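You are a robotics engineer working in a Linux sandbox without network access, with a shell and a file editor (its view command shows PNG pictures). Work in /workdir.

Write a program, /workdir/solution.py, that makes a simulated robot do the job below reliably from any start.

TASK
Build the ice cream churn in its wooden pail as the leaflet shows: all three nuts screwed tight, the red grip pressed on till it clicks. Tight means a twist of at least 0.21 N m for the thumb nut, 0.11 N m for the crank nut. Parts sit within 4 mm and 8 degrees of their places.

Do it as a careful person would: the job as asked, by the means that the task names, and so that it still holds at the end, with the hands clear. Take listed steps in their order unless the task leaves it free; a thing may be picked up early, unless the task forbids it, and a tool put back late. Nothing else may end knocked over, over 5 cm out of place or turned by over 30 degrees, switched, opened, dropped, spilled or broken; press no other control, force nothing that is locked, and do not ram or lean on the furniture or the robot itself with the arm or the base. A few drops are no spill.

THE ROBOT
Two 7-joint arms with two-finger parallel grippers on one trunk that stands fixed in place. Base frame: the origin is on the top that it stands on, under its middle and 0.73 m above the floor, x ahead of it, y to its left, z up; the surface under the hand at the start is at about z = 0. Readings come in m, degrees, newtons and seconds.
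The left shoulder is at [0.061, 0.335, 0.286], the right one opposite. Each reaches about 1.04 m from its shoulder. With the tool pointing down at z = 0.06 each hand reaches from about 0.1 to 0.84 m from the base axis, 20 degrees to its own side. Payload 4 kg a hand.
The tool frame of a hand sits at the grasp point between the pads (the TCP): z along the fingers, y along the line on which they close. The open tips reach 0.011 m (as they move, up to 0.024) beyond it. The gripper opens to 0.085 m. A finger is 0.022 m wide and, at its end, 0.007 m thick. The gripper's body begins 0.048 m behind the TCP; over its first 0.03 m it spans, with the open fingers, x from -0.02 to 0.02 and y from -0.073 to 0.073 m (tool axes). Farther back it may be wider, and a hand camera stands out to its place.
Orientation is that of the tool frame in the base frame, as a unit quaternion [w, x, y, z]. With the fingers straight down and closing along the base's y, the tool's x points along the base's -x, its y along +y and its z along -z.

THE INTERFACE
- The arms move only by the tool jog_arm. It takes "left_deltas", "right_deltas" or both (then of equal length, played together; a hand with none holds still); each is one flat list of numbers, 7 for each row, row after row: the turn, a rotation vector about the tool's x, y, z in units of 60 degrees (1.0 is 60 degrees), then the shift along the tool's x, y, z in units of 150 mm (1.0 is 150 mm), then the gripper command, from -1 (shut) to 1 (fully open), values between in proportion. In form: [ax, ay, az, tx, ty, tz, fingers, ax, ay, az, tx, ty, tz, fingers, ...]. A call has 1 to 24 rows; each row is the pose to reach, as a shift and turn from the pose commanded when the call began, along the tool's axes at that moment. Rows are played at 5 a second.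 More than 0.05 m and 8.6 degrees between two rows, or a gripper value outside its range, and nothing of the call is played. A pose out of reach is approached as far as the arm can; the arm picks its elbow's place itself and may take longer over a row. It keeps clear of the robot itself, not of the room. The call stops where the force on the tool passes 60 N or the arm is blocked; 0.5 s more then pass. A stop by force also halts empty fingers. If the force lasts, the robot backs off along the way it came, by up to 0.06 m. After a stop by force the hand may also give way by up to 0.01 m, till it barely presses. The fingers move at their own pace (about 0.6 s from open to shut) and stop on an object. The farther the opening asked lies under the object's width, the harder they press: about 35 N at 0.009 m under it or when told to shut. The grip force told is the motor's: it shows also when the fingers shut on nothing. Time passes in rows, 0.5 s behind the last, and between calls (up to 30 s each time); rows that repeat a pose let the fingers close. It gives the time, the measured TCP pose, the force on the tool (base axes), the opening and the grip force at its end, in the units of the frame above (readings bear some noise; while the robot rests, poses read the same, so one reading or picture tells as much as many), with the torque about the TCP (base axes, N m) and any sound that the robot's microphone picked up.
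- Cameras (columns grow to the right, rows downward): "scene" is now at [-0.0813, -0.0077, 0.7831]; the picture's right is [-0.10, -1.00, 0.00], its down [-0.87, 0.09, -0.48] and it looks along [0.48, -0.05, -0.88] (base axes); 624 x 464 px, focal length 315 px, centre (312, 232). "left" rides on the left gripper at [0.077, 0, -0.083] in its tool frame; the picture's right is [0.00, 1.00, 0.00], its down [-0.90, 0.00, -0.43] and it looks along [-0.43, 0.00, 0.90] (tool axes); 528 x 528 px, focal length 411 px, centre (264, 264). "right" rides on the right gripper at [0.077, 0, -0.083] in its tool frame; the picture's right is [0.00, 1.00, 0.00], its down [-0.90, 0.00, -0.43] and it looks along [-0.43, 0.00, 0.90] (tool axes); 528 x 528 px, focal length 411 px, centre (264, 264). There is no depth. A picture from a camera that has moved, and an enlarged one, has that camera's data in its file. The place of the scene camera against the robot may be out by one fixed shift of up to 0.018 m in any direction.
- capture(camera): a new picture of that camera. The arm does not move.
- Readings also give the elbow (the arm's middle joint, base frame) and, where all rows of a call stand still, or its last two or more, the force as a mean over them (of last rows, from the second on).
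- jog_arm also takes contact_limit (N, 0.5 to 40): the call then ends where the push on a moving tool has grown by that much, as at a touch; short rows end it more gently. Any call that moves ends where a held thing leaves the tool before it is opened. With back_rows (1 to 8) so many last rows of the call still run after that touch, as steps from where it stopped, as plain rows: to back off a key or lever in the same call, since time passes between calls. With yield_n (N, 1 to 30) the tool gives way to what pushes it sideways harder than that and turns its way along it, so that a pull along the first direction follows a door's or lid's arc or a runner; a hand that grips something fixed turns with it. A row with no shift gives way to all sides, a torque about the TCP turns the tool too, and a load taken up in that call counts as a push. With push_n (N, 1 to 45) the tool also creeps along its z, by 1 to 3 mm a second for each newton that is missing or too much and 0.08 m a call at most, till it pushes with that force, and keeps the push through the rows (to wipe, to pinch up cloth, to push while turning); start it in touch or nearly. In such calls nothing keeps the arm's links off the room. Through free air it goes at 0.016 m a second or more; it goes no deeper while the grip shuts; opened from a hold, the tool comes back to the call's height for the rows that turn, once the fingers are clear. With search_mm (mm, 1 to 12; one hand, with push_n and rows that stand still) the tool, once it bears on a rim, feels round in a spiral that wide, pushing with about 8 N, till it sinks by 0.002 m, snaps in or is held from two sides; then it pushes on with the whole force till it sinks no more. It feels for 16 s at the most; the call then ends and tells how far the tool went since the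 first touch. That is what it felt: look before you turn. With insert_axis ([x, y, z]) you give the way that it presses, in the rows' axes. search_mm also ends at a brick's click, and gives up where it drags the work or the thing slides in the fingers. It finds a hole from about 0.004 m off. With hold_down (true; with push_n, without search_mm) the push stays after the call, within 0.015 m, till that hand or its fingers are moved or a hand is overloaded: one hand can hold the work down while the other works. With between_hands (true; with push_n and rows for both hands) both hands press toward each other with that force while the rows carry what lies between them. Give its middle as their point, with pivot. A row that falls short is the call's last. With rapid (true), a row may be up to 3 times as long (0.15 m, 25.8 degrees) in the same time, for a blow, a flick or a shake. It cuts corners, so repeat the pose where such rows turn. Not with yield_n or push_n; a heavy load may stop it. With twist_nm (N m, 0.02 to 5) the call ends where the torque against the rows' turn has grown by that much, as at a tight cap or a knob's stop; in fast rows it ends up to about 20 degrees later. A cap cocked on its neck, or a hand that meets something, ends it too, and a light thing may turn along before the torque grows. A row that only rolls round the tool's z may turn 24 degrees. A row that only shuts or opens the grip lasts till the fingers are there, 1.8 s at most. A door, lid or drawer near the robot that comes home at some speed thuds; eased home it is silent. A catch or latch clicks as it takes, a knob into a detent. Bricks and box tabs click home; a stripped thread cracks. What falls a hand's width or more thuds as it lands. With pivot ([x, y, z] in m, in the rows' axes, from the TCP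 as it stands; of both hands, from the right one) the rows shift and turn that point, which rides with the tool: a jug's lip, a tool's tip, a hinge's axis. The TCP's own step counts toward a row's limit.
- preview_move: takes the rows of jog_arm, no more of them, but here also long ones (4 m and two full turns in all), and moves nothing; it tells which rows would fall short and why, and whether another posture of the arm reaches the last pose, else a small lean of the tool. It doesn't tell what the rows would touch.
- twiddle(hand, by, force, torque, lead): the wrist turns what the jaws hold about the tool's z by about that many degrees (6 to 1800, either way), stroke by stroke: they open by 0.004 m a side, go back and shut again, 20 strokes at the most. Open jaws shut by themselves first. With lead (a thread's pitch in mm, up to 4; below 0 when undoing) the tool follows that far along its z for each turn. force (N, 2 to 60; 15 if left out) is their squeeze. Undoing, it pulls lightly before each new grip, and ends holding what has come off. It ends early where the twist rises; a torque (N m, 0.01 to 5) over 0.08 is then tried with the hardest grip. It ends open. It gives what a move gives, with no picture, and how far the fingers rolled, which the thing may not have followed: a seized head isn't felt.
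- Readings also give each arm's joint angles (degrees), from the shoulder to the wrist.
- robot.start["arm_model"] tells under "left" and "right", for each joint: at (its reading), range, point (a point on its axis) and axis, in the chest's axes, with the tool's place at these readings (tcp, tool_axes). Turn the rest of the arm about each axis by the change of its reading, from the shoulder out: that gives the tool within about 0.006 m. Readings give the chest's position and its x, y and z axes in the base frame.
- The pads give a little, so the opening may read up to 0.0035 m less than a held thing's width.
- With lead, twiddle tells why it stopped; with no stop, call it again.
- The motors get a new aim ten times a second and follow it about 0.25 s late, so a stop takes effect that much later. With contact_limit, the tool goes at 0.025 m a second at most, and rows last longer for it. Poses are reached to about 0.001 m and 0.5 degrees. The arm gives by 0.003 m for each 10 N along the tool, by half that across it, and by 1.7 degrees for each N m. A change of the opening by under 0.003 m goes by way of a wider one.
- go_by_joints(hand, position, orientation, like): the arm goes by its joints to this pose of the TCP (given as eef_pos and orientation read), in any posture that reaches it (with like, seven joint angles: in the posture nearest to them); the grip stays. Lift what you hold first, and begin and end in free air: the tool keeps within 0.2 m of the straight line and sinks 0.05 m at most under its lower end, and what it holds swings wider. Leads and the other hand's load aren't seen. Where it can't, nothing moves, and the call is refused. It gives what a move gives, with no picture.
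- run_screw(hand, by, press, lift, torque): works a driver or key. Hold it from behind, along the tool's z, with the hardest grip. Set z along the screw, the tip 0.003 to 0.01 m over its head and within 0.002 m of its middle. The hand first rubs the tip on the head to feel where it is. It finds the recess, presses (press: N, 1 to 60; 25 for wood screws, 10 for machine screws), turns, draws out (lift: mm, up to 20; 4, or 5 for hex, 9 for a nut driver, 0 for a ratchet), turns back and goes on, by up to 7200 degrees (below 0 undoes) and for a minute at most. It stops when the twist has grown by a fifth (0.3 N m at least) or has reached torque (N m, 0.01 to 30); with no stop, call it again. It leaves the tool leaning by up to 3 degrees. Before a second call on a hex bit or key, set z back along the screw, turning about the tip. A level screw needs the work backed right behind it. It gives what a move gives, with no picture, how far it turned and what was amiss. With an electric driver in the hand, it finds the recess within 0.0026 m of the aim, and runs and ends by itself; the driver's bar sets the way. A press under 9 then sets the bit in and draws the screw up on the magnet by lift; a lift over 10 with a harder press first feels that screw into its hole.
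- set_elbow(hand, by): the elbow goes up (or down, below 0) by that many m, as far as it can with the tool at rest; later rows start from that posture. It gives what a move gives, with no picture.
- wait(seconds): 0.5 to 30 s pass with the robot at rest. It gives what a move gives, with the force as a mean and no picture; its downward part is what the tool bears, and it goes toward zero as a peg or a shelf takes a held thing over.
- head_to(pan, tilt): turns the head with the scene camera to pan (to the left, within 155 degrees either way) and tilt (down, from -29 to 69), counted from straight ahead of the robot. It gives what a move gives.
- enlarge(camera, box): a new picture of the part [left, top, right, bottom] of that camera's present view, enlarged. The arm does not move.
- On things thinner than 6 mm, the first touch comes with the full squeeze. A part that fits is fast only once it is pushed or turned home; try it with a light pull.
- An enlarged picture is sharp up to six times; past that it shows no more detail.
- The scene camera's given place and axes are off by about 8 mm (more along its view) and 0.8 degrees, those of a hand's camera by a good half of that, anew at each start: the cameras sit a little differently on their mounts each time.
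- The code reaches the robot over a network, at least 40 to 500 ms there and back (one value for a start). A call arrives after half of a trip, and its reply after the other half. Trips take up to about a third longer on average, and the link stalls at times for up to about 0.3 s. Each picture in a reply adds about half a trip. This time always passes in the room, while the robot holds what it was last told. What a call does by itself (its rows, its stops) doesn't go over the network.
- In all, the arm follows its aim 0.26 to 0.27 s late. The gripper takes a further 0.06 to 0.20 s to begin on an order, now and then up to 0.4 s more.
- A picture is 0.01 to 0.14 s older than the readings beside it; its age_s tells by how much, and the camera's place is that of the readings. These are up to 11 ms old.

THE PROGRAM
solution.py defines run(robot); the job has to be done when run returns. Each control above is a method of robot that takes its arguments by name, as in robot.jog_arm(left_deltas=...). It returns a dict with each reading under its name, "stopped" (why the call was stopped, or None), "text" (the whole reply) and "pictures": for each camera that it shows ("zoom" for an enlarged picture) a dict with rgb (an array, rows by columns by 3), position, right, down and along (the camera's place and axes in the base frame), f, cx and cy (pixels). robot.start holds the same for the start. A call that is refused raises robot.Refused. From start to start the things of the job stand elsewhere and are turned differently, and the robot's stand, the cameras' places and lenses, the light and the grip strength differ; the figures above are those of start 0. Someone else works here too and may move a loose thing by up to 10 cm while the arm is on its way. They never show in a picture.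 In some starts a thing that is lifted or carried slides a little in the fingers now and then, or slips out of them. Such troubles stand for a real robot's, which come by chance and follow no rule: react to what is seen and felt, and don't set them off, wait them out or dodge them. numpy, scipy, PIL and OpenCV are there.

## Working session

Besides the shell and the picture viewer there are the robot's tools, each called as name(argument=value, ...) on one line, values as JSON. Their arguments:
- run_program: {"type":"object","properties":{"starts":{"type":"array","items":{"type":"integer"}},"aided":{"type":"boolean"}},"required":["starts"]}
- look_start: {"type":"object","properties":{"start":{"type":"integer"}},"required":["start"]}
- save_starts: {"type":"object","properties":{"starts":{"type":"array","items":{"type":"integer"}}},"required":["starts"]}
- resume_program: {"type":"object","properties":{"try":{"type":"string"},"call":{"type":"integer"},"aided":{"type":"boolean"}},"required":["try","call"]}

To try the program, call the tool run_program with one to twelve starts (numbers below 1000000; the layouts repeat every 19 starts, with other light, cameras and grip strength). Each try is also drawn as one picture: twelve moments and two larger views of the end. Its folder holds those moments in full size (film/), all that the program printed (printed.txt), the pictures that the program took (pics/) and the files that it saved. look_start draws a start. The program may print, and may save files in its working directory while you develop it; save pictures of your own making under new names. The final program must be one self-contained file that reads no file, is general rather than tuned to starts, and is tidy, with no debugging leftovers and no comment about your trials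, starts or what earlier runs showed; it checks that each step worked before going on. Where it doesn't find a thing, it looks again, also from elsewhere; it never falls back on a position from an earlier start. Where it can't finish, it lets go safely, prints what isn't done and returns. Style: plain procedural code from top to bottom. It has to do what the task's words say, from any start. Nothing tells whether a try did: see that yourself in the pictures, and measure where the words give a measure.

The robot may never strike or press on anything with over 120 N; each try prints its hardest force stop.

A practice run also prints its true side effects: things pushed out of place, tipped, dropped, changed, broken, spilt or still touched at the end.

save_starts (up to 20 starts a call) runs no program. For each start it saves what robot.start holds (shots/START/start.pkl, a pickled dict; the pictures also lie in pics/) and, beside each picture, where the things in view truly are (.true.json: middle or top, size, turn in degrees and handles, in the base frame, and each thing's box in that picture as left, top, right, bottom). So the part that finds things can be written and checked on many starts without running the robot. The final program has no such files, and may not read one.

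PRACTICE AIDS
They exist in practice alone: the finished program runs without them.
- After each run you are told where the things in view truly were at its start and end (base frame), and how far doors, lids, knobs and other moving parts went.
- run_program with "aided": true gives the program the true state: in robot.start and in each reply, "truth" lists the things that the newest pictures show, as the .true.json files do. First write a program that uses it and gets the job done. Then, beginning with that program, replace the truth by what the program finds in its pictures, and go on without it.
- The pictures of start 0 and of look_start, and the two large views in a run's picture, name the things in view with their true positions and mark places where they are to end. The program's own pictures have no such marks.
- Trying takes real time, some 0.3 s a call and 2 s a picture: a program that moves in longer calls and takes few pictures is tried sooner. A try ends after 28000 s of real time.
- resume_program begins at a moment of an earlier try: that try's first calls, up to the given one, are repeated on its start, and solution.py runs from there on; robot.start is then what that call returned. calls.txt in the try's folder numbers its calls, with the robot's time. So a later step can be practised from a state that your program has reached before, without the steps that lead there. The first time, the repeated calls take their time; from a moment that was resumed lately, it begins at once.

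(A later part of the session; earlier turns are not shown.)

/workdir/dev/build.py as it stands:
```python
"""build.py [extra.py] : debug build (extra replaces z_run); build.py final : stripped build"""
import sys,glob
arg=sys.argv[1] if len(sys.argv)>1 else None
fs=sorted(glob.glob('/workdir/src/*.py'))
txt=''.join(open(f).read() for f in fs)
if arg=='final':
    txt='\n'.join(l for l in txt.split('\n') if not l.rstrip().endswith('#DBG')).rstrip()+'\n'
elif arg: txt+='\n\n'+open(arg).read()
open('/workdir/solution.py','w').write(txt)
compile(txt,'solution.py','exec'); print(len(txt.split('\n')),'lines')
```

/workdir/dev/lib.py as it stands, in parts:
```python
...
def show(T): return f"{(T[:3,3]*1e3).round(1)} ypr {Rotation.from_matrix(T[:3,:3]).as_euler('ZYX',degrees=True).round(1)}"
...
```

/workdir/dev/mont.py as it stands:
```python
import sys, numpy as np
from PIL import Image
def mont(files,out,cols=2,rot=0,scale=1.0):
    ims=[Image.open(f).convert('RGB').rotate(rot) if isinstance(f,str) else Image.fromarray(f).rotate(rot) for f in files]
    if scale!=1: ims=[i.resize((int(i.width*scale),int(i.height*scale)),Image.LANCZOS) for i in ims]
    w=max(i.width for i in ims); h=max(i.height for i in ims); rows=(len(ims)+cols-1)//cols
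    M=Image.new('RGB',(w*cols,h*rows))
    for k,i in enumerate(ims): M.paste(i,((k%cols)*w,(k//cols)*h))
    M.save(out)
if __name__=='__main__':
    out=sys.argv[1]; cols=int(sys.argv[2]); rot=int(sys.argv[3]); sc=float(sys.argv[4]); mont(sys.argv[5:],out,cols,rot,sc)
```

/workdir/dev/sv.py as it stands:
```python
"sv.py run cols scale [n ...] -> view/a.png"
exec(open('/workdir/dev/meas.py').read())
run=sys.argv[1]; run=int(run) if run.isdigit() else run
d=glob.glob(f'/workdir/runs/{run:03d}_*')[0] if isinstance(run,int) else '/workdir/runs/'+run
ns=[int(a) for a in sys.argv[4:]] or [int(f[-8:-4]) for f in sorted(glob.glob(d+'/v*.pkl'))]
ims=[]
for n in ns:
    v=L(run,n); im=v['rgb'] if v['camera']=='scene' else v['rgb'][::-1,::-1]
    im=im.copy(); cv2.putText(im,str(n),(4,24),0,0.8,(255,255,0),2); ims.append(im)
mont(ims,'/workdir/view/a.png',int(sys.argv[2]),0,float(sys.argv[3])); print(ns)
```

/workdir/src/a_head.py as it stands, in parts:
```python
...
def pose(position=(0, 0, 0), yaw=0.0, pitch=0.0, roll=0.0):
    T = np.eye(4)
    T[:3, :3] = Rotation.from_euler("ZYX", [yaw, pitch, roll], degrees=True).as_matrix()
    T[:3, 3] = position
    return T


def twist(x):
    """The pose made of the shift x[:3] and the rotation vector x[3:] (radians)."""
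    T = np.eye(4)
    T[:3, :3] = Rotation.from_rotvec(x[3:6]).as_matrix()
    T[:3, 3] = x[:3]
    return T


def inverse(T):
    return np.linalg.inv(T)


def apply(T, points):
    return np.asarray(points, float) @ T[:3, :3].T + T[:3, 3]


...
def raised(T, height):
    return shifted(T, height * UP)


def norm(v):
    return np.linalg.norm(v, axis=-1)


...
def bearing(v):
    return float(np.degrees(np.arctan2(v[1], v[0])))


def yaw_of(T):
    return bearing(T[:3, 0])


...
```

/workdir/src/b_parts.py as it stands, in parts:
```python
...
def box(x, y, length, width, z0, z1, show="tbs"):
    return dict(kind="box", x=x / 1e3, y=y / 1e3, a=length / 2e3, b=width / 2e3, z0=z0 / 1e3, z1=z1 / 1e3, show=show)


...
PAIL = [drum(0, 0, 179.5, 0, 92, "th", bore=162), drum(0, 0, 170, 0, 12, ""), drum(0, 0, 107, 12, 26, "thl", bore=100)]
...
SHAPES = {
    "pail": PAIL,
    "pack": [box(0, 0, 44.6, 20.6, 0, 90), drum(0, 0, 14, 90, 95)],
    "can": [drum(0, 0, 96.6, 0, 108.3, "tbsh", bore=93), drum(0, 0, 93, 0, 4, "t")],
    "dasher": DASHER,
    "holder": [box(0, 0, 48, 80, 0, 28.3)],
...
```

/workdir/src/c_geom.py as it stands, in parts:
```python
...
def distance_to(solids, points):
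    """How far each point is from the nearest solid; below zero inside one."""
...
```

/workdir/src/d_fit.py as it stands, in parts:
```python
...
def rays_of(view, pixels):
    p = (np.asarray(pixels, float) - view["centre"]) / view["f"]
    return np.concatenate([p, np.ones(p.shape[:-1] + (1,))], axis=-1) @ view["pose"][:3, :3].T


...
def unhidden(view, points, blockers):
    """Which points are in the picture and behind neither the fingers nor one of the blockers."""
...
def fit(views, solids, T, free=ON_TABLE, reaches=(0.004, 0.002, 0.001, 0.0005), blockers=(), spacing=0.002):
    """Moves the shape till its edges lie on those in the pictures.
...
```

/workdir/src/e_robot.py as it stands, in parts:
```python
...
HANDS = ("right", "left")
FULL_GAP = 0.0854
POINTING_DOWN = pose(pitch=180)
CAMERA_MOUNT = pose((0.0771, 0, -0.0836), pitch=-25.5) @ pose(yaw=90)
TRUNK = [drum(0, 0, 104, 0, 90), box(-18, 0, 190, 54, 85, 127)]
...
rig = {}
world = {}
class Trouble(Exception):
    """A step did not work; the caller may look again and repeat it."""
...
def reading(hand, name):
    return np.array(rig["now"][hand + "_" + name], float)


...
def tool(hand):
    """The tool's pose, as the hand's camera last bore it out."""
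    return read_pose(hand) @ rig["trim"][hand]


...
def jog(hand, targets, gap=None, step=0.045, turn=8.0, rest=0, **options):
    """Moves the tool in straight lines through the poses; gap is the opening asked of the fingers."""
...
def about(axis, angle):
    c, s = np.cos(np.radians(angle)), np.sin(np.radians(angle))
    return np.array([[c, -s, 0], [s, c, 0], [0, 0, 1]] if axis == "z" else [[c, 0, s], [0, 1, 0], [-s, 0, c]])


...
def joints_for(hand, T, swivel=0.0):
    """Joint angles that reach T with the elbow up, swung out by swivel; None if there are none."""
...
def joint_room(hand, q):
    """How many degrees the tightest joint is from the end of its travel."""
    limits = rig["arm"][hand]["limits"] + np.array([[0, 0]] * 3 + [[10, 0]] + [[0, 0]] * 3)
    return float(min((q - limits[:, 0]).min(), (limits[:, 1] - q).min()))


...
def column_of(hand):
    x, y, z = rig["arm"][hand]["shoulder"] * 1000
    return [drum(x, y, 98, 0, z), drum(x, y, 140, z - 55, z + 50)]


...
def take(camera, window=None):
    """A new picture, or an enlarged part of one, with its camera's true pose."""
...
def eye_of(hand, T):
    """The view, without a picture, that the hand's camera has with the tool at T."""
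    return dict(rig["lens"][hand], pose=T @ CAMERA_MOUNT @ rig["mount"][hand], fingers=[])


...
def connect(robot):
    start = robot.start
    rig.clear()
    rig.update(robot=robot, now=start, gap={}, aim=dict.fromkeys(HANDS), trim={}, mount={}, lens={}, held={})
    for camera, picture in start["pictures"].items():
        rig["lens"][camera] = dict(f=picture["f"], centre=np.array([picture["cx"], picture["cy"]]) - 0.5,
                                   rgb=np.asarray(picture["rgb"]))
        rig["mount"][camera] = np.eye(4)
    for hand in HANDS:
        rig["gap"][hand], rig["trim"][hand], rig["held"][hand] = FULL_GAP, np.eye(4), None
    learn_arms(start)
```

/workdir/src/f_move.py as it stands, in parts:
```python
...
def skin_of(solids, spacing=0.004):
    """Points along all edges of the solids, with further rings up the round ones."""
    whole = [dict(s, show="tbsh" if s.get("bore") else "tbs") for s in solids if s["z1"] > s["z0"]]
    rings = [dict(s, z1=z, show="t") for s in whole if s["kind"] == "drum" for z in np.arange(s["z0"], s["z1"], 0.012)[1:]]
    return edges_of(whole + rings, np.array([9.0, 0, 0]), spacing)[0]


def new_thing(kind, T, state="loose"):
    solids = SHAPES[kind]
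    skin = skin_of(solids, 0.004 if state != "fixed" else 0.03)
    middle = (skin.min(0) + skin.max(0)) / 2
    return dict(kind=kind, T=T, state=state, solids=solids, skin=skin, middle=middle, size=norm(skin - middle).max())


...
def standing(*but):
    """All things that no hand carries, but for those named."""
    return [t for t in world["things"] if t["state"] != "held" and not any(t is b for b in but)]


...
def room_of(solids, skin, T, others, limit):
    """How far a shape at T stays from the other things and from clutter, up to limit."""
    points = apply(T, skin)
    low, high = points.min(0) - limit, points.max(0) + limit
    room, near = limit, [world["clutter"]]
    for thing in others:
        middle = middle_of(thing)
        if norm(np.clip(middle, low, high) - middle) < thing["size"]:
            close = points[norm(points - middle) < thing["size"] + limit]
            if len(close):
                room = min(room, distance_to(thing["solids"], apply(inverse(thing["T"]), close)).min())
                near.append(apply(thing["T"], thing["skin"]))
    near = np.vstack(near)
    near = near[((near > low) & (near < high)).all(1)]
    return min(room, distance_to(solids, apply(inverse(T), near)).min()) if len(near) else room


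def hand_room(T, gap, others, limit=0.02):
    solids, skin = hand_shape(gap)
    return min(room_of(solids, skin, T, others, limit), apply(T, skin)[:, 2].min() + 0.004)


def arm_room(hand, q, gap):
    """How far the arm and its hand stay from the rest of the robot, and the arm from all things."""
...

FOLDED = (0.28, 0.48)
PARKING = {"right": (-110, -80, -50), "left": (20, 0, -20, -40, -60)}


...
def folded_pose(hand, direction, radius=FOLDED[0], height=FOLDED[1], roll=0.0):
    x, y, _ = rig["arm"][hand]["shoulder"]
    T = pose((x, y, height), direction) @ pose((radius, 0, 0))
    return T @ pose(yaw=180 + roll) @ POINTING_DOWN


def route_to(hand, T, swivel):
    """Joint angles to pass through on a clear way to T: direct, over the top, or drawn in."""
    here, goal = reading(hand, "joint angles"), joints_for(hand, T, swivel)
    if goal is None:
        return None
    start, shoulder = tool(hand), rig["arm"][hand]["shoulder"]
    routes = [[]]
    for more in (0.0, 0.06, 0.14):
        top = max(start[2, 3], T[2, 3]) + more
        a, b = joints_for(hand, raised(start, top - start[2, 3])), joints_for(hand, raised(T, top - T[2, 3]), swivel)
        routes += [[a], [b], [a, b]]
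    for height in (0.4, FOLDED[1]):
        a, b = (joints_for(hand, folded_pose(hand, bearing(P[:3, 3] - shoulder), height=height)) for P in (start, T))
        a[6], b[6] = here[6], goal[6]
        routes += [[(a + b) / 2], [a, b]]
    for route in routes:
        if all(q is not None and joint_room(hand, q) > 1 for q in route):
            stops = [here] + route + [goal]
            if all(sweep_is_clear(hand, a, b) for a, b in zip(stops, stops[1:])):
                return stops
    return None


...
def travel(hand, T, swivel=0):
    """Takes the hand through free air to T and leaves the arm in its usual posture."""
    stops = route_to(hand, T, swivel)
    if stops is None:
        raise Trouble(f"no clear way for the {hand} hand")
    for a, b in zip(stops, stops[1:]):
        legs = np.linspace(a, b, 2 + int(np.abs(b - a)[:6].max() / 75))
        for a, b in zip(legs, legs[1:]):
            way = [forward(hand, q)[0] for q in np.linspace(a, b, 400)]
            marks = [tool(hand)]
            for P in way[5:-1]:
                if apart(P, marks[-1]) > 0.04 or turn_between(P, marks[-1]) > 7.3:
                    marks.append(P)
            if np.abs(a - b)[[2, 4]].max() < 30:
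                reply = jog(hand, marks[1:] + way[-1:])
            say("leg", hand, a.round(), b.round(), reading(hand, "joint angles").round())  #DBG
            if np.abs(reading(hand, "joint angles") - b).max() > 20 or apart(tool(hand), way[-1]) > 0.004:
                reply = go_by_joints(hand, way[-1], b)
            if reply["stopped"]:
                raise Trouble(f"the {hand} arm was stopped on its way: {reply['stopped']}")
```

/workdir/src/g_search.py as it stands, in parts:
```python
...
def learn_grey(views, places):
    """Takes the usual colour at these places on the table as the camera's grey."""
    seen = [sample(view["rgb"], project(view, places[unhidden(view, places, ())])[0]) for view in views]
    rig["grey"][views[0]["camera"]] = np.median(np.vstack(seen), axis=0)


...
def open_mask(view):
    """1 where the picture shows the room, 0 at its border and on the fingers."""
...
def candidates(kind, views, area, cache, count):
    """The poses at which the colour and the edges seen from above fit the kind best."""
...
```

```bash
cd /workdir && python3 - <<'E'
import re
p='src/f_move.py'; s=open(p).read()
s=s.replace('''def new_thing(kind, T, state="loose"):
    solids = SHAPES[kind]
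    skin = skin_of(solids, 0.004 if state != "fixed" else 0.03)
''','''def new_thing(kind, T, state="loose", solids=None):
    skin = skin_of(solids, 0.1) if solids else skin_of(SHAPES[kind])
    solids = solids or SHAPES[kind]
''')
s=s.replace('''    room, near = limit, [world["clutter"]]
''','''    room, near = limit, [np.zeros((0, 3))]
''').replace("stays from the other things and from clutter, up to limit","stays from the other things, up to limit")
s=s.replace('''FOLDED = (0.28, 0.48)
PARKING = {"right": (-110, -80, -50), "left": (20, 0, -20, -40, -60)}
''','''FOLDED = (0.19, 0.44)
''')
s=s.replace("if np.abs(a - b)[[2, 4]].max() < 30:","if abs(a[2] - b[2]) < 30:")
s=s.replace('''    for height in (0.4, FOLDED[1]):
        a, b = (joints_for(hand, folded_pose(hand, bearing(P[:3, 3] - shoulder), height=height)) for P in (start, T))
''','''    for radius in (0.3, FOLDED[0]):
        a, b = (joints_for(hand, folded_pose(hand, bearing(P[:3, 3] - shoulder), radius)) for P in (start, T))
''')
open(p,'w').write(s)
p='src/e_robot.py'; s=open(p).read()
s=s.replace('''trim={}, mount={}, lens={}, held={})''','''trim={}, mount={}, lens={}, held={},
               grey={}, dice=np.random.default_rng(0))
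    world.update(things=[], views=[])''')
open(p,'w').write(s)
E
cat > src/h_survey.py <<'E'
# ---------------------------------------------------------------- looking over the table


def lattice(centre, radius, step, height=0.015):
    line = np.arange(-radius, radius + step, step)
    offsets = np.array([(x, y, 0) for x in line for y in line if np.hypot(x, y) <= radius])
    return offsets + (centre[0], centre[1], height)


def blockers_but(*but):
    """What may hide a thing: the other things and the robot's fixed parts."""
    robot = TRUNK + column_of("left") + column_of("right")
    return [(t["solids"], t["T"]) for t in standing(*but)] + [(robot, np.eye(4))]


def in_sight(view, cells, blockers=()):
    return unhidden(view, cells, blockers) & (norm(cells - view["pose"][:3, 3]) < 0.72)


def go_and_look(hand, cells, need, centre, radius):
    """Takes a picture from a pose high over the centre that shows many of the needed cells."""
    dice, here, options = rig["dice"], reading(hand, "joint angles"), []
    for _ in range(400):
        place = np.r_[centre[:2], dice.uniform(0.33, 0.41)] + about("z", dice.uniform(0, 360))[0] * radius * dice.random() ** 0.5
        T = pose(place, dice.uniform(0, 360), dice.uniform(-5, 35)) @ POINTING_DOWN
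        q = joints_for(hand, T)
        if q is not None and joint_room(hand, q) > 10:
            options.append((T, 1 / (1 + np.abs(q - here).max() / 300)))
    options.sort(key=lambda o: -o[1] * need @ in_sight(eye_of(hand, o[0]), cells))
    options = [o for o in options[:60] if arm_room(hand, joints_for(hand, o[0]), FULL_GAP) > 0.04][:12]
    options.sort(key=lambda o: -o[1] * need @ in_sight(eye_of(hand, o[0]), cells, blockers_but()))
    for T, _ in options:
        if hand_room(T, FULL_GAP, standing(), 0.04) >= 0.04 and route_to(hand, T, 0):
            travel(hand, T)
            return take(hand)
    raise Trouble(f"the {hand} hand has no place to look from")


def cover(hand, cells, centre, radius, least, most, views=()):
    """New pictures, till these and the given views show nearly every cell from three places."""
    new, blockers = [], blockers_but()
    cells = cells[np.min([distance_to(s, apply(inverse(T), cells)) for s, T in blockers], axis=0) > 0.01]
    while len(new) < most:
        times = sum((in_sight(view, cells, blockers) for view in [*views, *new]), np.zeros(len(cells)))
        if len(new) >= least and np.mean(times >= 3) > 0.85 and np.mean(times >= 1) > 0.98:
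            break
        new.append(go_and_look(hand, cells, 0.4 ** times, centre, radius))
    return new


def matched_rays(views):
    """Pairs of views with the rays, in each camera's own axes, to spots that both show."""
    sift, pairs = cv2.SIFT_create(2500, contrastThreshold=0.02), []
    for view in views:
        if "spots" not in view["cache"]:
            grey = cv2.normalize(cv2.cvtColor(view["rgb"], cv2.COLOR_RGB2GRAY), None, 0, 255, cv2.NORM_MINMAX)
            spots, marks = sift.detectAndCompute(grey, open_mask(view).astype(np.uint8))
            pixels = np.array([spot.pt for spot in spots]).reshape(-1, 2) - 0.25
            view["cache"]["spots"] = rays_of(dict(view, pose=np.eye(4)), pixels), marks
    for a, b in itertools.combinations([view for view in views if len(view["cache"]["spots"][0]) > 10], 2):
        (rays_a, marks_a), (rays_b, marks_b) = a["cache"]["spots"], b["cache"]["spots"]
        good = [(m.queryIdx, m.trainIdx) for m, n in cv2.BFMatcher().knnMatch(marks_a, marks_b, 2)
                if m.distance < 0.75 * n.distance]
        if len(good) >= 5:
            pairs.append((a, b, rays_a[np.array(good)[:, 0]], rays_b[np.array(good)[:, 1]]))
    return pairs


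def calibrate(hand, views):
    """Finds how the hand's camera sits on its mount, so that rays to the same spot meet. Returns the spots."""
    pairs = matched_rays(views)

    def meet(x):
        out = []
        for a, b, rays_a, rays_b in pairs:
            A, B = (view["given"] @ twist(x) if view["camera"] == hand else view["pose"] for view in (a, b))
            u, v, step = rays_a @ A[:3, :3].T, rays_b @ B[:3, :3].T, B[:3, 3] - A[:3, 3]
            across = np.cross(u, v)
            depth = (np.cross(step, v) * across).sum(1) / norm(across) ** 2
            out.append(np.c_[across @ step / norm(across), norm(across), depth, A[:3, 3] + u * depth[:, None]])
        return np.vstack(out)

    x, usual = np.zeros(6), np.array([0.005] * 3 + [0.008] * 3)
    for bound in (0.025, 0.005, 0.002, 0.001):
        miss, angle, depth, _, _, z = meet(x).T if pairs else np.zeros((6, 0))
        keep = (np.abs(miss) < bound) & (angle > 0.1) & (depth > 0.1) & (z > -0.05) & (z < 0.3)
        if keep.sum() < 60:
            raise Trouble(f"the {hand} camera sees too little to be calibrated")
        x = least_squares(lambda y: np.r_[meet(y)[keep, 0] / bound * 4, y / usual], x, loss="cauchy", x_scale=usual).x
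    rig["mount"][hand] = twist(x)
    for view in views:
        view["pose"] = view["given"] @ rig["mount"][view["camera"]]
    say("mount", hand, (x[:3] * 1e3).round(2), np.degrees(x[3:]).round(3), keep.sum(), np.median(abs(miss[keep])).round(5))  #DBG
    return meet(x)[keep, 3:]


def find_leaflets(spots):
    """Leaflets are flat sheets of spots that lean back by 30 degrees; the wall is close behind them."""
    found, spots = [], spots[spots[:, 2] > 0.03]
    while len(spots) > 25:
        best = np.zeros(len(spots), bool), 0
        for yaw in np.arange(-100, 100, 0.5):
            depth = spots @ about("z", yaw)[:, 0] - spots[:, 2] * np.tan(np.radians(30))
            counts, bounds = np.histogram(depth, np.arange(0, 2, 0.003))
            on = np.abs(depth - bounds[np.argmax(counts[1:] + counts[:-1]) + 1]) < 0.004
            best = max(best, (on, yaw), key=lambda b: b[0].sum())
        on, yaw = best
        local = spots @ about("z", yaw)
        along = np.sort(local[on, 1])
        along = max(np.split(along, np.flatnonzero(np.diff(along) > 0.06) + 1), key=len)
        if len(along) < 25 or np.ptp(local[on, 2]) < 0.08:
            break
        foot = np.median(local[on, 0] - local[on, 2] * np.tan(np.radians(30)))
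        T = pose(yaw=yaw) @ pose((foot, (along[0] + along[-1]) / 2, 0))
        sheet = [box(5, 0, 10, 1000 * np.ptp(along) + 40, 0, 300)]
        found += [new_thing("leaflet", T @ pose(pitch=30), "fixed", sheet),
                  new_thing("wall", T, "fixed", [box(415, 0, 500, 3000 if not found else 400, -100, 1500)])]
        spots = spots[distance_to(sheet, apply(inverse(T @ pose(pitch=30)), spots)) > 0.02]
        say("leaflet", T[:2, 3], yaw, np.ptp(along).round(3), len(along))  #DBG
    return found


def park(hand, directions):
    """Folds the arm up over its own foot, facing the first of the directions that is free."""
    for direction in directions:
        T = folded_pose(hand, direction)
        if hand_room(T, FULL_GAP, standing(), 0.03) >= 0.03 and route_to(hand, T, 0):
            return travel(hand, T)
    raise Trouble(f"the {hand} arm has no place to rest")


E
cat > dev/x1.py <<'E'
def run(robot):
    connect(robot)
    home = tool("right")[:3, 3]
    for hand in HANDS:
        T = tool(hand)
        jog(hand, [raised(T, max(0, 0.38 - T[2, 3]))])
    park("left", [bearing(tool("left")[:3, 3] - rig["arm"]["left"]["shoulder"])])
    cells = lattice(home, 0.45, 0.04)
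    views = cover("right", cells, home, 0.1, 5, 5)
    learn_grey(views, cells)
    spots = calibrate("right", views)
    world["things"] += find_leaflets(spots)
    t0=time.process_time()
    c = candidates("pail", views, np.array([home[:2] - 0.5, home[:2] + 0.5]), {}, 1)
    T, s = fit(views, PAIL, c[0][1], reaches=(0.006, 0.003, 0.0015))
    say("pail", c[0][0], T[:2, 3], yaw_of(T), s, time.process_time()-t0)
    world["things"].append(new_thing("pail", T))
    park("left", (20, 0, -20, -40))
    views += cover("right", lattice(T[:3, 3], 0.5, 0.04), T[:3, 3], 0.3, 3, 8, views)
    spots = calibrate("right", views)
    find_leaflets(spots)
    say(len(views), 'views')
    open('printed2.txt','w').write(LOG[0])
LOG=['']
def say(*a): LOG[0]+=f"[{rig.get('n', 0)} {rig['now']['time']:.0f}s] "+' '.join(map(str,a))+'\n'; open('log.txt','w').write(LOG[0])
E
python3 dev/build.py dev/x1.py && python3 - <<'E'
exec(open('/workdir/dev/lib.py').read())
for p in (-5,0,25,35):
    print(p,(pose((0,0,0),0,p)@POINTING_DOWN@CAMERA_MOUNT)[:3,2:].T)
E
```

```text
1046 lines
-5 [[ 0.5075  0.     -0.8616]
 [-0.0841  0.      0.0766]]
0 [[ 0.4305  0.     -0.9026]
 [-0.0771  0.      0.0836]]
25 [[ 0.0087  0.     -1.    ]
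 [-0.0345  0.      0.1084]]
35 [[-0.165   0.     -0.9863]
 [-0.0152  0.      0.1127]]
```

run_program(starts=[23,30,36,37])

```text
start 23: the program ran to its end; ended at 52 s after 33 calls; force stops 0; side effects: none; picture: runs/025_start23/film.png
truly, at the start (base frame, m): churn pail middle [0.189, -0.055, 0.089], turned 8.0 degrees; freezer pack middle [0.347, -0.044, 0.048], turned 108.0 degrees; freezer pack middle [0.405, 0.02, 0.048], turned -122.0 degrees; freezer pack middle [0.361, -0.128, 0.048], turned 5.0 degrees; freezer pack middle [0.424, -0.14, 0.048], turned 123.0 degrees; freezer pack middle [0.464, -0.029, 0.048], turned -69.0 degrees; freezer pack middle [0.559, 0.242, 0.048], turned 20.0 degrees; scraper slat middle [0.397, 0.289, 0.054], turned -22.0 degrees; scraper slat middle [0.382, 0.252, 0.054], turned -22.0 degrees; churn can middle [0.22, 0.138, 0.054], turned 91.0 degrees; churn dasher middle [0.41, 0.141, 0.093], turned -70.0 degrees; can lid middle [0.338, -0.346, 0.014], turned -73.0 degrees; churn bridge middle [0.284, -0.217, 0.008], turned -1.0 degrees; bearing bush middle [0.147, 0.365, 0.01], turned 176.0 degrees; thumb nut middle [0.313, 0.146, 0.009], turned 179.0 degrees; thumb nut middle [0.005, 0.107, 0.009], turned -6.0 degrees
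truly, at the end (base frame, m): churn pail middle [0.189, -0.055, 0.089], turned 8.0 degrees; freezer pack middle [0.347, -0.044, 0.048], turned 108.0 degrees; freezer pack middle [0.405, 0.02, 0.048], turned -122.0 degrees; freezer pack middle [0.361, -0.128, 0.048], turned 5.0 degrees; freezer pack middle [0.424, -0.14, 0.048], turned 123.0 degrees; freezer pack middle [0.464, -0.029, 0.048], turned -69.0 degrees; freezer pack middle [0.559, 0.242, 0.048], turned 20.0 degrees; scraper slat middle [0.397, 0.289, 0.054], turned -22.0 degrees; scraper slat middle [0.382, 0.252, 0.054], turned -22.0 degrees; churn can middle [0.22, 0.138, 0.054], turned 91.0 degrees; churn dasher middle [0.41, 0.141, 0.093], turned -70.0 degrees; can lid middle [0.338, -0.346, 0.014], turned -73.0 degrees; churn bridge middle [0.284, -0.217, 0.008], turned -1.0 degrees; bearing bush middle [0.147, 0.365, 0.01], turned 176.0 degrees; churn crank middle [0.157, -0.427, 0.023], turned -66.0 degrees; thumb nut middle [0.313, 0.146, 0.009], turned 179.0 degrees

start 30: the program ran to its end; ended at 64 s after 35 calls; force stops 0; side effects: none; picture: runs/025_start30/film.png
truly, at the start (base frame, m): churn pail middle [0.591, -0.399, 0.089], turned -46.0 degrees; freezer pack middle [0.657, -0.574, 0.048], turned -103.0 degrees; freezer pack middle [0.759, -0.352, 0.048], turned -109.0 degrees; freezer pack middle [0.448, -0.547, 0.048], turned 141.0 degrees; freezer pack middle [0.509, -0.046, 0.048], turned 42.0 degrees; freezer pack middle [0.717, -0.279, 0.048], turned -55.0 degrees; freezer pack middle [0.835, -0.422, 0.048], turned 84.0 degrees; scraper slat middle [0.459, -0.091, 0.054], turned 47.0 degrees; scraper slat middle [0.488, -0.118, 0.054],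 turned 47.0 degrees; churn can middle [0.467, -0.253, 0.054], turned -145.0 degrees; churn dasher middle [0.555, -0.176, 0.093], turned -43.0 degrees; can lid middle [0.716, -0.653, 0.014], turned -140.0 degrees; churn bridge middle [0.593, -0.742, 0.008], turned 105.0 degrees; bearing bush middle [0.431, -0.461, 0.01], turned -92.0 degrees; churn crank middle [0.848, -0.549, 0.023], turned 140.0 degrees; thumb nut middle [0.403, -0.023, 0.009], turned -20.0 degrees
truly, at the end (base frame, m): churn pail middle [0.591, -0.399, 0.089], turned -46.0 degrees; freezer pack middle [0.657, -0.574, 0.048], turned -103.0 degrees; freezer pack middle [0.759, -0.352, 0.048], turned -109.0 degrees; freezer pack middle [0.448, -0.547, 0.048], turned 141.0 degrees; freezer pack middle [0.509, -0.046, 0.048], turned 42.0 degrees; freezer pack middle [0.717, -0.279, 0.048], turned -55.0 degrees; freezer pack middle [0.835, -0.422, 0.048], turned 84.0 degrees; scraper slat middle [0.459, -0.091, 0.054], turned 47.0 degrees; scraper slat middle [0.488, -0.118, 0.054], turned 47.0 degrees; churn can middle [0.467, -0.253, 0.054], turned -145.0 degrees; churn dasher middle [0.555, -0.176, 0.093], turned -43.0 degrees; can lid middle [0.716, -0.653, 0.014], turned -140.0 degrees; churn bridge middle [0.593, -0.742, 0.008], turned 105.0 degrees; bearing bush middle [0.431, -0.461, 0.01], turned -92.0 degrees; churn crank middle [0.848, -0.549, 0.023], turned 140.0 degrees; thumb nut middle [0.403, -0.023, 0.009], turned -20.0 degrees

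start 36: the program ran to its end; ended at 62 s after 37 calls; force stops 0; side effects: none; picture: runs/025_start36/film.png
truly, at the start (base frame, m): churn pail middle [0.229, -0.123, 0.089], turned 180.0 degrees; freezer pack middle [0.163, 0.043, 0.048], turned -37.0 degrees; freezer pack middle [0.383, 0.026, 0.048], turned 17.0 degrees; freezer pack middle [0.501, -0.252, 0.048], turned 83.0 degrees; freezer pack middle [0.457, -0.098, 0.048], turned -57.0 degrees; freezer pack middle [0.508, -0.033, 0.048], turned -105.0 degrees; freezer pack middle [0.446, -0.183, 0.048], turned -34.0 degrees; scraper slat middle [0.529, 0.216, 0.054], turned -20.0 degrees; scraper slat middle [0.515, 0.179, 0.054], turned -20.0 degrees; churn can middle [0.326, 0.14, 0.054], turned -88.0 degrees; churn dasher middle [0.473, 0.064, 0.093], turned 3.0 degrees; can lid middle [0.432, -0.399, 0.014], turned -21.0 degrees; churn bridge middle [0.35, -0.26, 0.008], turned 0.0 degrees; bearing bush middle [0.444, 0.226, 0.01], turned 101.0 degrees; churn crank middle [0.281, -0.451, 0.023], turned 13.0 degrees; thumb nut middle [0.105, 0.249, 0.009], turned -77.0 degrees
truly, at the end (base frame, m): churn pail middle [0.229, -0.123, 0.089], turned 180.0 degrees; freezer pack middle [0.163, 0.043, 0.048], turned -37.0 degrees; freezer pack middle [0.383, 0.026, 0.048], turned 17.0 degrees; freezer pack middle [0.501, -0.252, 0.048], turned 83.0 degrees; freezer pack middle [0.457, -0.098, 0.048], turned -57.0 degrees; freezer pack middle [0.508, -0.033, 0.048], turned -105.0 degrees; freezer pack middle [0.446, -0.183, 0.048], turned -34.0 degrees; scraper slat middle [0.529, 0.216, 0.054], turned -20.0 degrees; scraper slat middle [0.515, 0.179, 0.054], turned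 -20.0 degrees; churn can middle [0.326, 0.14, 0.054], turned -88.0 degrees; churn dasher middle [0.473, 0.064, 0.093], turned 3.0 degrees; can lid middle [0.432, -0.399, 0.014], turned -21.0 degrees; churn bridge middle [0.35, -0.26, 0.008], turned 0.0 degrees; bearing bush middle [0.444, 0.226, 0.01], turned 101.0 degrees; churn crank middle [0.281, -0.451, 0.023], turned 13.0 degrees; thumb nut middle [0.105, 0.249, 0.009], turned -77.0 degrees

start 37: the program ran to its end; ended at 75 s after 37 calls; force stops 0; side effects: none; picture: runs/025_start37/film.png
truly, at the start (base frame, m): churn pail middle [0.219, -0.474, 0.089], turned 178.0 degrees; freezer pack middle [0.323, -0.126, 0.048], turned -137.0 degrees; freezer pack middle [0.513, -0.687, 0.048], turned 78.0 degrees; freezer pack middle [0.346, -0.25, 0.048], turned 155.0 degrees; freezer pack middle [0.375, -0.433, 0.048], turned -113.0 degrees; freezer pack middle [0.476, -0.462, 0.048], turned -117.0 degrees; scraper slat middle [0.545, -0.196, 0.054], turned -3.0 degrees; scraper slat middle [0.543, -0.235, 0.054], turned -3.0 degrees; churn can middle [0.188, -0.292, 0.054], turned 8.0 degrees; churn dasher middle [0.465, -0.325, 0.093], turned -90.0 degrees; can lid middle [0.298, -0.767, 0.014], turned -68.0 degrees; churn bridge middle [0.457, -0.655, 0.008], turned -89.0 degrees; bearing bush middle [0.197, -0.138, 0.01], turned -97.0 degrees; churn crank middle [0.105, -0.708, 0.023], turned -81.0 degrees; thumb nut middle [0.323, -0.328, 0.009], turned 161.0 degrees; thumb nut middle [0.06, -0.228, 0.009], turned -76.0 degrees
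truly, at the end (base frame, m): churn pail middle [0.219, -0.474, 0.089], turned 178.0 degrees; freezer pack middle [0.323, -0.126, 0.048], turned -137.0 degrees; freezer pack middle [0.571, -0.805, 0.048], turned 68.0 degrees; freezer pack middle [0.513, -0.687, 0.048], turned 78.0 degrees; freezer pack middle [0.346, -0.25, 0.048], turned 155.0 degrees; freezer pack middle [0.375, -0.433, 0.048], turned -113.0 degrees; freezer pack middle [0.476, -0.462, 0.048], turned -117.0 degrees; scraper slat middle [0.545, -0.196, 0.054], turned -3.0 degrees; scraper slat middle [0.543, -0.235, 0.054], turned -3.0 degrees; churn can middle [0.188, -0.292, 0.054], turned 8.0 degrees; churn dasher middle [0.465, -0.325, 0.093], turned -90.0 degrees; can lid middle [0.298, -0.767, 0.014], turned -68.0 degrees; churn bridge middle [0.457, -0.655, 0.008], turned -89.0 degrees; bearing bush middle [0.197, -0.138, 0.01], turned -97.0 degrees; churn crank middle [0.105, -0.708, 0.023], turned -81.0 degrees; thumb nut middle [0.323, -0.328, 0.009], turned 161.0 degrees
```

```bash
cd /workdir && for d in runs/025_*; do echo $d; cut -c1-220 $d/log.txt; cat $d/printed.txt | tail -5; done
```

```text
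runs/025_start23
[2 2s] leg left [ -4.  12. -33.  81.   7.  88. 151.] [ 22. -16.   0.  95.  -0. 101.  -0.] [ -4.  12. -33.  81.   7.  88. 151.]
[3 11s] leg right [-35.  19. -75.  84.  19.  90. 142.] [ 16.  16.  -0.  71. -12.  98. 112.] [-35.  19. -75.  84.  19.  90. 142.]
[6 17s] leg right [ 15.  16.  -2.  72. -12.  98. 111.] [  3.  -2.  -0.  94. -22.  92. 101.] [  6.  -2.   4.  94. -22.  92. 101.]
[8 19s] leg right [  6.  -2.   4.  94. -22.  92. 101.] [ -5.  20.  -0.  75. -34.  91. 100.] [ -1.  20.   7.  74. -36.  93. 102.]
[10 20s] leg right [ -1.  20.   7.  74. -36.  93. 102.] [  9.  15.  -0.  74. -10.  88.  77.] [ 14.  15.   8.  75. -12.  89.  79.]
[12 22s] leg right [ 14.  15.   8.  75. -12.  89.  79.] [ 14.  -2.  -0.  94. -12.  88.  90.] [ 17.  -3.   3.  94. -12.  88.  89.]
[13 22s] mount right [ 3.21 -1.27 -1.36] [-0.12  -0.292  0.096] 568 0.00021
[13 22s] leaflet [ 0.4975 -0.0584] -0.5 0.378 391
[13 22s] pail 0.4956699267863769 [ 0.1893 -0.0538] 7.900385779063845 0.9528669118881226 1.02654216
[14 26s] leg left [ 19. -16.  -2.  95.  -0. 101.   1.] [-20. -16.   0.  95.  -0. 101.   0.] [  6. -18.  16.  96.   5. 101. -10.]
[16 31s] leg right [ 17.  -3.   3.  94. -12.  88.  89.] [ 66. -28.  -0. 114. -26.  82.  66.] [ 37. -30. -11. 115. -34.  91.  83.]
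[19 35s] leg right [ 66. -28.   0. 114. -26.  82.  66.] [ 59.  -1.  -0.  97. -28.  71.  68.] [ 62.  -1.   3.  97. -28.  71.  68.]
[21 37s] leg right [ 62.  -1.   3.  97. -28.  71.  68.] [ 53.  11.  -0.  84. -18.  69.  51.] [ 58.  11.   7.  84. -20.  70.  52.]
[23 40s] leg right [ 58.  11.   7.  84. -20.  70.  52.] [ 92. -31.  -0. 125. -11.  72.  37.] [ 76. -32.  -6. 125. -16.  74.  48.]
[25 43s] leg right [ 76. -32.  -6. 125. -16.  74.  48.] [ 15. -15.  -0. 106. -11.  80.  51.] [ 50. -18.  23. 107.  -2.  79.  37.]
[28 48s] leg right [ 16. -15.   1. 106. -11.  80.  51.] [ 33.   7.  -0.  97. -23.  54.  50.] [ 25.   7.  -9.  97. -22.  54.  48.]
[30 50s] leg right [ 25.   7.  -9.  97. -22.  54.  48.] [ 47.  15.  -0.  81. -16.  70.  49.] [ 36.  15. -15.  81. -11.  69.  45.]
[32 52s] leg right [ 36.  15. -15.  81. -11.  69.  45.] [28.  5. -0. 93. -8. 77. 62.] [20.  5. -8. 94. -8. 77. 62.]
[33 52s] mount right [ 2.65 -1.74 -1.51] [-0.177 -0.224  0.045] 1297 0.00024
[33 52s] leaflet [ 0.4966 -0.0566] -0.5 0.408 717
[33 52s] 13 views
runs/025_start30
[3 7s] leg left [ 55.  27.   6.  58.  -3.  96. 130.] [ 52. -16.   0.  95.  -0. 101.  -0.] [ 60. -17.   5.  96.   2. 101.  -3.]
[4 8s] leg right [ -24.   22.   22.   66.   -8.   93. -136.] [ -36.   20.   -0.   66.    3.  100. -154.] [ -21.   20.   25.   67.   -5.  100. -146.]
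[7 13s] leg right [ -35.   20.    3.   66.    2.  100. -153.] [ -17.   27.   -0.   64.   30.  105. -115.] [ -19.   27.   -4.   64.   32.  106. -116.]
[9 15s] leg right [ -19.   27.   -4.   64.   32.  106. -116.] [ -21.   13.   -0.   75.   15.   99. -113.] [ -25.   13.   -6.   75.   17.   98. -115.]
[11 18s] leg right [ -25.   13.   -6.   75.   17.   98. -115.] [ -9.   3.  -0.  95.  35.  78. -86.] [-21.   3. -12.  95.  36.  78. -86.]
[13 21s] leg right [-21.   3. -12.  95.  36.  78. -86.] [-28.  15.  -0.  74.  10.  91. -84.] [-34.  15.  -8.  73.  12.  91. -86.]
[14 21s] mount right [ 1.11 -0.26 -7.59] [ 0.261  0.212 -0.069] 130 0.00031
[14 21s] pail 0.5478016432948674 [ 0.5902 -0.3976] 134.62616180209275 0.9324994683265686 3.6618072689999996
[15 28s] leg left [ 60. -17.   5.  96.   2. 101.  -3.] [ 20. -17.   2.  95.   1. 101.  -1.] [ 48. -19.  19.  96.   6. 102. -13.]
[17 32s] leg left [ 20. -17.   2.  95.   1. 101.  -1.] [-20. -16.   0.  95.  -0. 101.   0.] [  6. -18.  16.  96.   5. 101. -10.]
[19 38s] leg right [-34.  15.  -8.  73.  12.  91. -86.] [ 17.  44.  -0.  36.  23.  89. -62.] [ 11.  45. -16.  35.  35.  91. -66.]
[21 41s] leg right [ 11.  45. -16.  35.  35.  91. -66.] [ 13.  41.  -0.  33.  18. 105. -83.] [  8.  42. -15.  32.  29. 107. -87.]
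[23 44s] leg right [  8.  42. -15.  32.  29. 107. -87.] [ 20.  35.  -0.  43.   5.  99. -62.] [ 10.  37. -27.  42.  22. 101. -70.]
[26 50s] leg right [ 20.  35.   1.  43.   5.  99. -62.] [-12.  33.  -0.  61.  10.  57. -20.] [-12.  33.   2.  61.   9.  57. -19.]
[28 53s] leg right [-12.  33.   2.  61.   9.  57. -19.] [ 19.  36.  -0.  46.   5.  94. -53.] [ 20.  36.   1.  46.   5.  94. -53.]
[30 56s] leg right [ 20.  36.   1.  46.   5.  94. -53.] [-5. 44. -0. 31. -1. 79.  2.] [-7. 44. -5. 30.  3. 80.  1.]
[32 60s] leg right [-7. 44. -5. 30.  3. 80.  1.] [19. 19. -0. 67.  0. 87. -4.] [ 10.  19. -14.  68.   6.  86.  -7.]
[34 64s] leg right [ 10.  19. -14.  68.   6.  86.  -7.] [-23.  46.  -0.  32. -24.  77.  44.] [-28.  46. -16.  32. -10.  76.  40.]
[35 64s] mount right [ 1.89  0.97 -8.23] [0.307 0.18  0.106] 1255 0.00023
[35 64s] leaflet [ 0.7385 -0.25  ] 45.5 0.408 757
[35 64s] 13 views
runs/025_start36
[2 2s] leg left [ 11.  22. -32.  68.  12.  92. 139.] [ 31. -16.   0.  95.  -0. 101.  -0.] [ 11.  22. -32.  68.  12.  92. 139.]
[3 10s] leg right [121. -28.  75.  93.  27.  95. 134.] [ 66.  -8.  37.  85.   7.  96. 126.] [121. -28.  75.  93.  27.  95. 134.]
[4 14s] leg right [ 66.  -8.  37.  85.   7.  96. 126.] [ 11.  11.  -0.  78. -12.  97. 117.] [ 67. -10.  38.  86.   8.  96. 125.]
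[7 19s] leg right [ 11.  11.  -0.  78. -12.  97. 117.] [ -6.  -5.  -0.  97. -21.  95. 109.] [  2.  -6.   7.  98. -20.  95. 108.]
[9 21s] leg right [  2.  -6.   7.  98. -20.  95. 108.] [-12.  17.  -0.  79. -33.  93. 105.] [ -4.  18.  11.  78. -36.  96. 108.]
[11 23s] leg right [ -4.  18.  11.  78. -36.  96. 108.] [  3.  11.  -0.  80. -10.  88.  83.] [ 10.  11.  10.  80. -12.  89.  84.]
[13 24s] leg right [ 10.  11.  10.  80. -12.  89.  84.] [  6.  -7.  -0.  98. -12.  90.  97.] [ 12.  -7.   5.  98. -12.  90.  96.]
[14 24s] mount right [-3.35 -3.56  1.11] [-0.276 -0.372  0.637] 537 0.00019
[14 24s] leaflet [ 0.5441 -0.1476] 0.5 0.304 295
[14 24s] pail 0.5480754747951762 [ 0.2293 -0.1229] -0.4378163243364153 0.9337603449821472 1.03347384
[15 29s] leg left [ 30. -16.   0.  95.  -0. 101.   1.] [-20. -16.   0.  95.  -0. 101.   0.] [ 13. -19.  19.  96.   6. 102. -13.]
[17 34s] leg right [ 12.  -7.   5.  98. -12.  90.  96.] [ 64.  18.  -0.  73. -25. 100. 113.] [ 49.  20. -23.  72. -19.  98. 106.]
[20 38s] leg right [ 60.  18.  -5.  73. -24. 100. 111.] [ 48. -30.  -0. 115. -26.  92.  84.] [ 50. -30.   1. 115. -25.  92.  83.]
[22 41s] leg right [ 50. -30.   1. 115. -25.  92.  83.] [ 46.  27.  -0.  61. -28. 100. 103.] [ 48.  27.   5.  61. -30. 101. 105.]
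[24 45s] leg right [ 48.  27.   5.  61. -30. 101. 105.] [102.   1.  -0.  98. -15. 112. 153.] [ 74.   1. -28.  98. -14. 112. 153.]
[26 48s] leg right [102.   1.   0.  98. -15. 112. 153.] [102.   3.  -0. 109. -14.  99. 156.] [ 74.   5. -29. 108. -13.  99. 154.]
[29 53s] leg right [ 90.   4. -12. 108. -14.  99. 156.] [ 61.   6.  -0.  83.  -2.  94. 155.] [ 65.   6.   5.  83.  -2.  94. 156.]
[31 55s] leg right [ 65.   6.   5.  83.  -2.  94. 156.] [ 53.  36.  -0.  51.  -9.  99. 120.] [ 60.  36.  15.  51. -18. 101. 125.]
[33 58s] leg right [ 60.  36.  15.  51. -18. 101. 125.] [ 12. -10.  -0.  98.  -5.  96. 132.] [ 44. -13.  24.  99.   0.  96. 123.]
[36 62s] leg right [ 14. -10.   2.  98.  -4.  96. 131.] [  5. -10.  -0.  99.  -4.  98. 152.] [ 14. -10.   8. 100.  -3.  98. 151.]
[37 62s] mount right [-4.13 -2.72  1.34] [-0.193 -0.301  0.644] 1094 0.00022
[37 62s] leaflet [ 0.5441 -0.1042] 0.0 0.39 508
[37 62s] 13 views
runs/025_start37
[3 8s] leg left [ 47.  38.   4.  39.  -3. 103. 136.] [ 46. -16.   0.  95.  -0. 101.  -0.] [ 56. -17.   7.  96.   2. 101.  -4.]
[3 8s] leg right [  24.   13.   59.   84.  -11.   89. -146.] [-20.  15.  -0.  74.  18.  94. -97.] [  24.   13.   59.   84.  -11.   89. -146.]
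[6 14s] leg right [-20.  15.  -1.  74.  19.  94. -97.] [-19.  18.  -0.  67.  12.  95. -88.] [-21.  18.  -3.  67.  13.  95. -89.]
[8 17s] leg right [-21.  18.  -3.  67.  13.  95. -89.] [  5.   5.  -0.  85.  15.  84. -67.] [ -9.   5. -15.  85.  16.  84. -69.]
[10 20s] leg right [ -9.   5. -15.  85.  16.  84. -69.] [  17.    3.   -0.   95.   33.   92. -108.] [   1.    3.  -18.   95.   34.   93. -108.]
[12 23s] leg right [   1.    3.  -18.   95.   34.   93. -108.] [  -2.    4.   -0.   88.   20.   97. -113.] [ -10.    4.   -8.   87.   20.   97. -113.]
[13 23s] mount right [1.5  0.6  0.59] [-0.267  0.209 -0.417] 549 0.00019
[13 23s] leaflet [ 0.5443 -0.4877] -0.5 0.39 316
[13 23s] pail 0.5641914899553396 [ 0.2199 -0.4738] 177.8241689844702 0.9774078130722046 1.1533735289999998
[14 27s] leg left [ 56. -17.   7.  96.   2. 101.  -4.] [ 18. -17.   3.  95.   1. 101.  -2.] [ 45. -19.  19.  96.   6. 102. -13.]
[16 32s] leg left [ 18. -17.   3.  95.   1. 101.  -2.] [-20. -16.   0.  95.  -0. 101.   0.] [  5. -18.  15.  96.   5. 101. -10.]
[18 37s] leg right [ -10.    4.   -8.   87.   20.   97. -113.] [-35. -36.  -0. 120.  27.  86. -69.] [-18. -37.   4. 120.  31.  93. -80.]
[20 41s] leg right [-18. -37.   4. 120.  31.  93. -80.] [ -58.  -24.    2.  114.   27.   97. -103.] [ -42.  -25.   10.  114.   30.  101. -111.]
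[21 44s] leg right [ -58.  -24.    2.  114.   27.   97. -103.] [ -98.  -11.   -0.  107.   23.  101. -125.] [ -62.  -14.   27.  108.   26.  105. -134.]
[24 49s] leg right [ -96.  -11.    2.  107.   24.  101. -125.] [-106.  -16.   -0.  105.    9.   96. -116.] [ -95.  -17.    7.  105.   10.   96. -120.]
[26 53s] leg right [ -95.  -17.    7.  105.   10.   96. -120.] [-53. -19.   4. 108.   8.  90. -81.] [-68. -19.  -5. 108.   5.  89. -74.]
[27 56s] leg right [-53. -19.   4. 108.   8.  90. -81.] [-10. -21.  -0. 111.   6.  83. -42.] [-39. -22. -15. 111.  -1.  82. -28.]
[30 62s] leg right [-11. -21.   0. 111.   6.  83. -41.] [ -7.  11.  -0.  75.   6.  93. -85.] [-11.  11.  -5.  76.   8.  93. -85.]
[32 66s] leg right [-11.  11.  -5.  76.   8.  93. -85.] [-46.  14.  -0.  76.  11.  75. -37.] [-40.  14.   8.  77.   8.  74. -35.]
[34 70s] leg right [-40.  14.   8.  77.   8.  74. -35.] [-20.   7.  -0.  86.   1.  87. -69.] [-20.   7.  -0.  86.   1.  88. -68.]
[36 74s] leg right [-20.   7.  -0.  86.   1.  88. -68.] [  0.   2.  -0.  96.  33.  84. -97.] [ -7.   2.  -7.  96.  33.  85. -97.]
[37 74s] mount right [ 1.65 -0.22  1.18] [-0.367  0.196 -0.458] 1863 0.00022
[37 74s] leaflet [ 0.5442 -0.4887] -0.5 0.392 950
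[37 74s] leaflet [ 0.3402 -0.398 ] -47.0 0.044 27
[37 74s] 13 views
```

```bash
cd /workdir && python3 dev/sv.py 025_start23 5 0.6
```

```text
[5, 7, 9, 11, 13, 18, 20, 22, 24, 27, 29, 31, 33]
```

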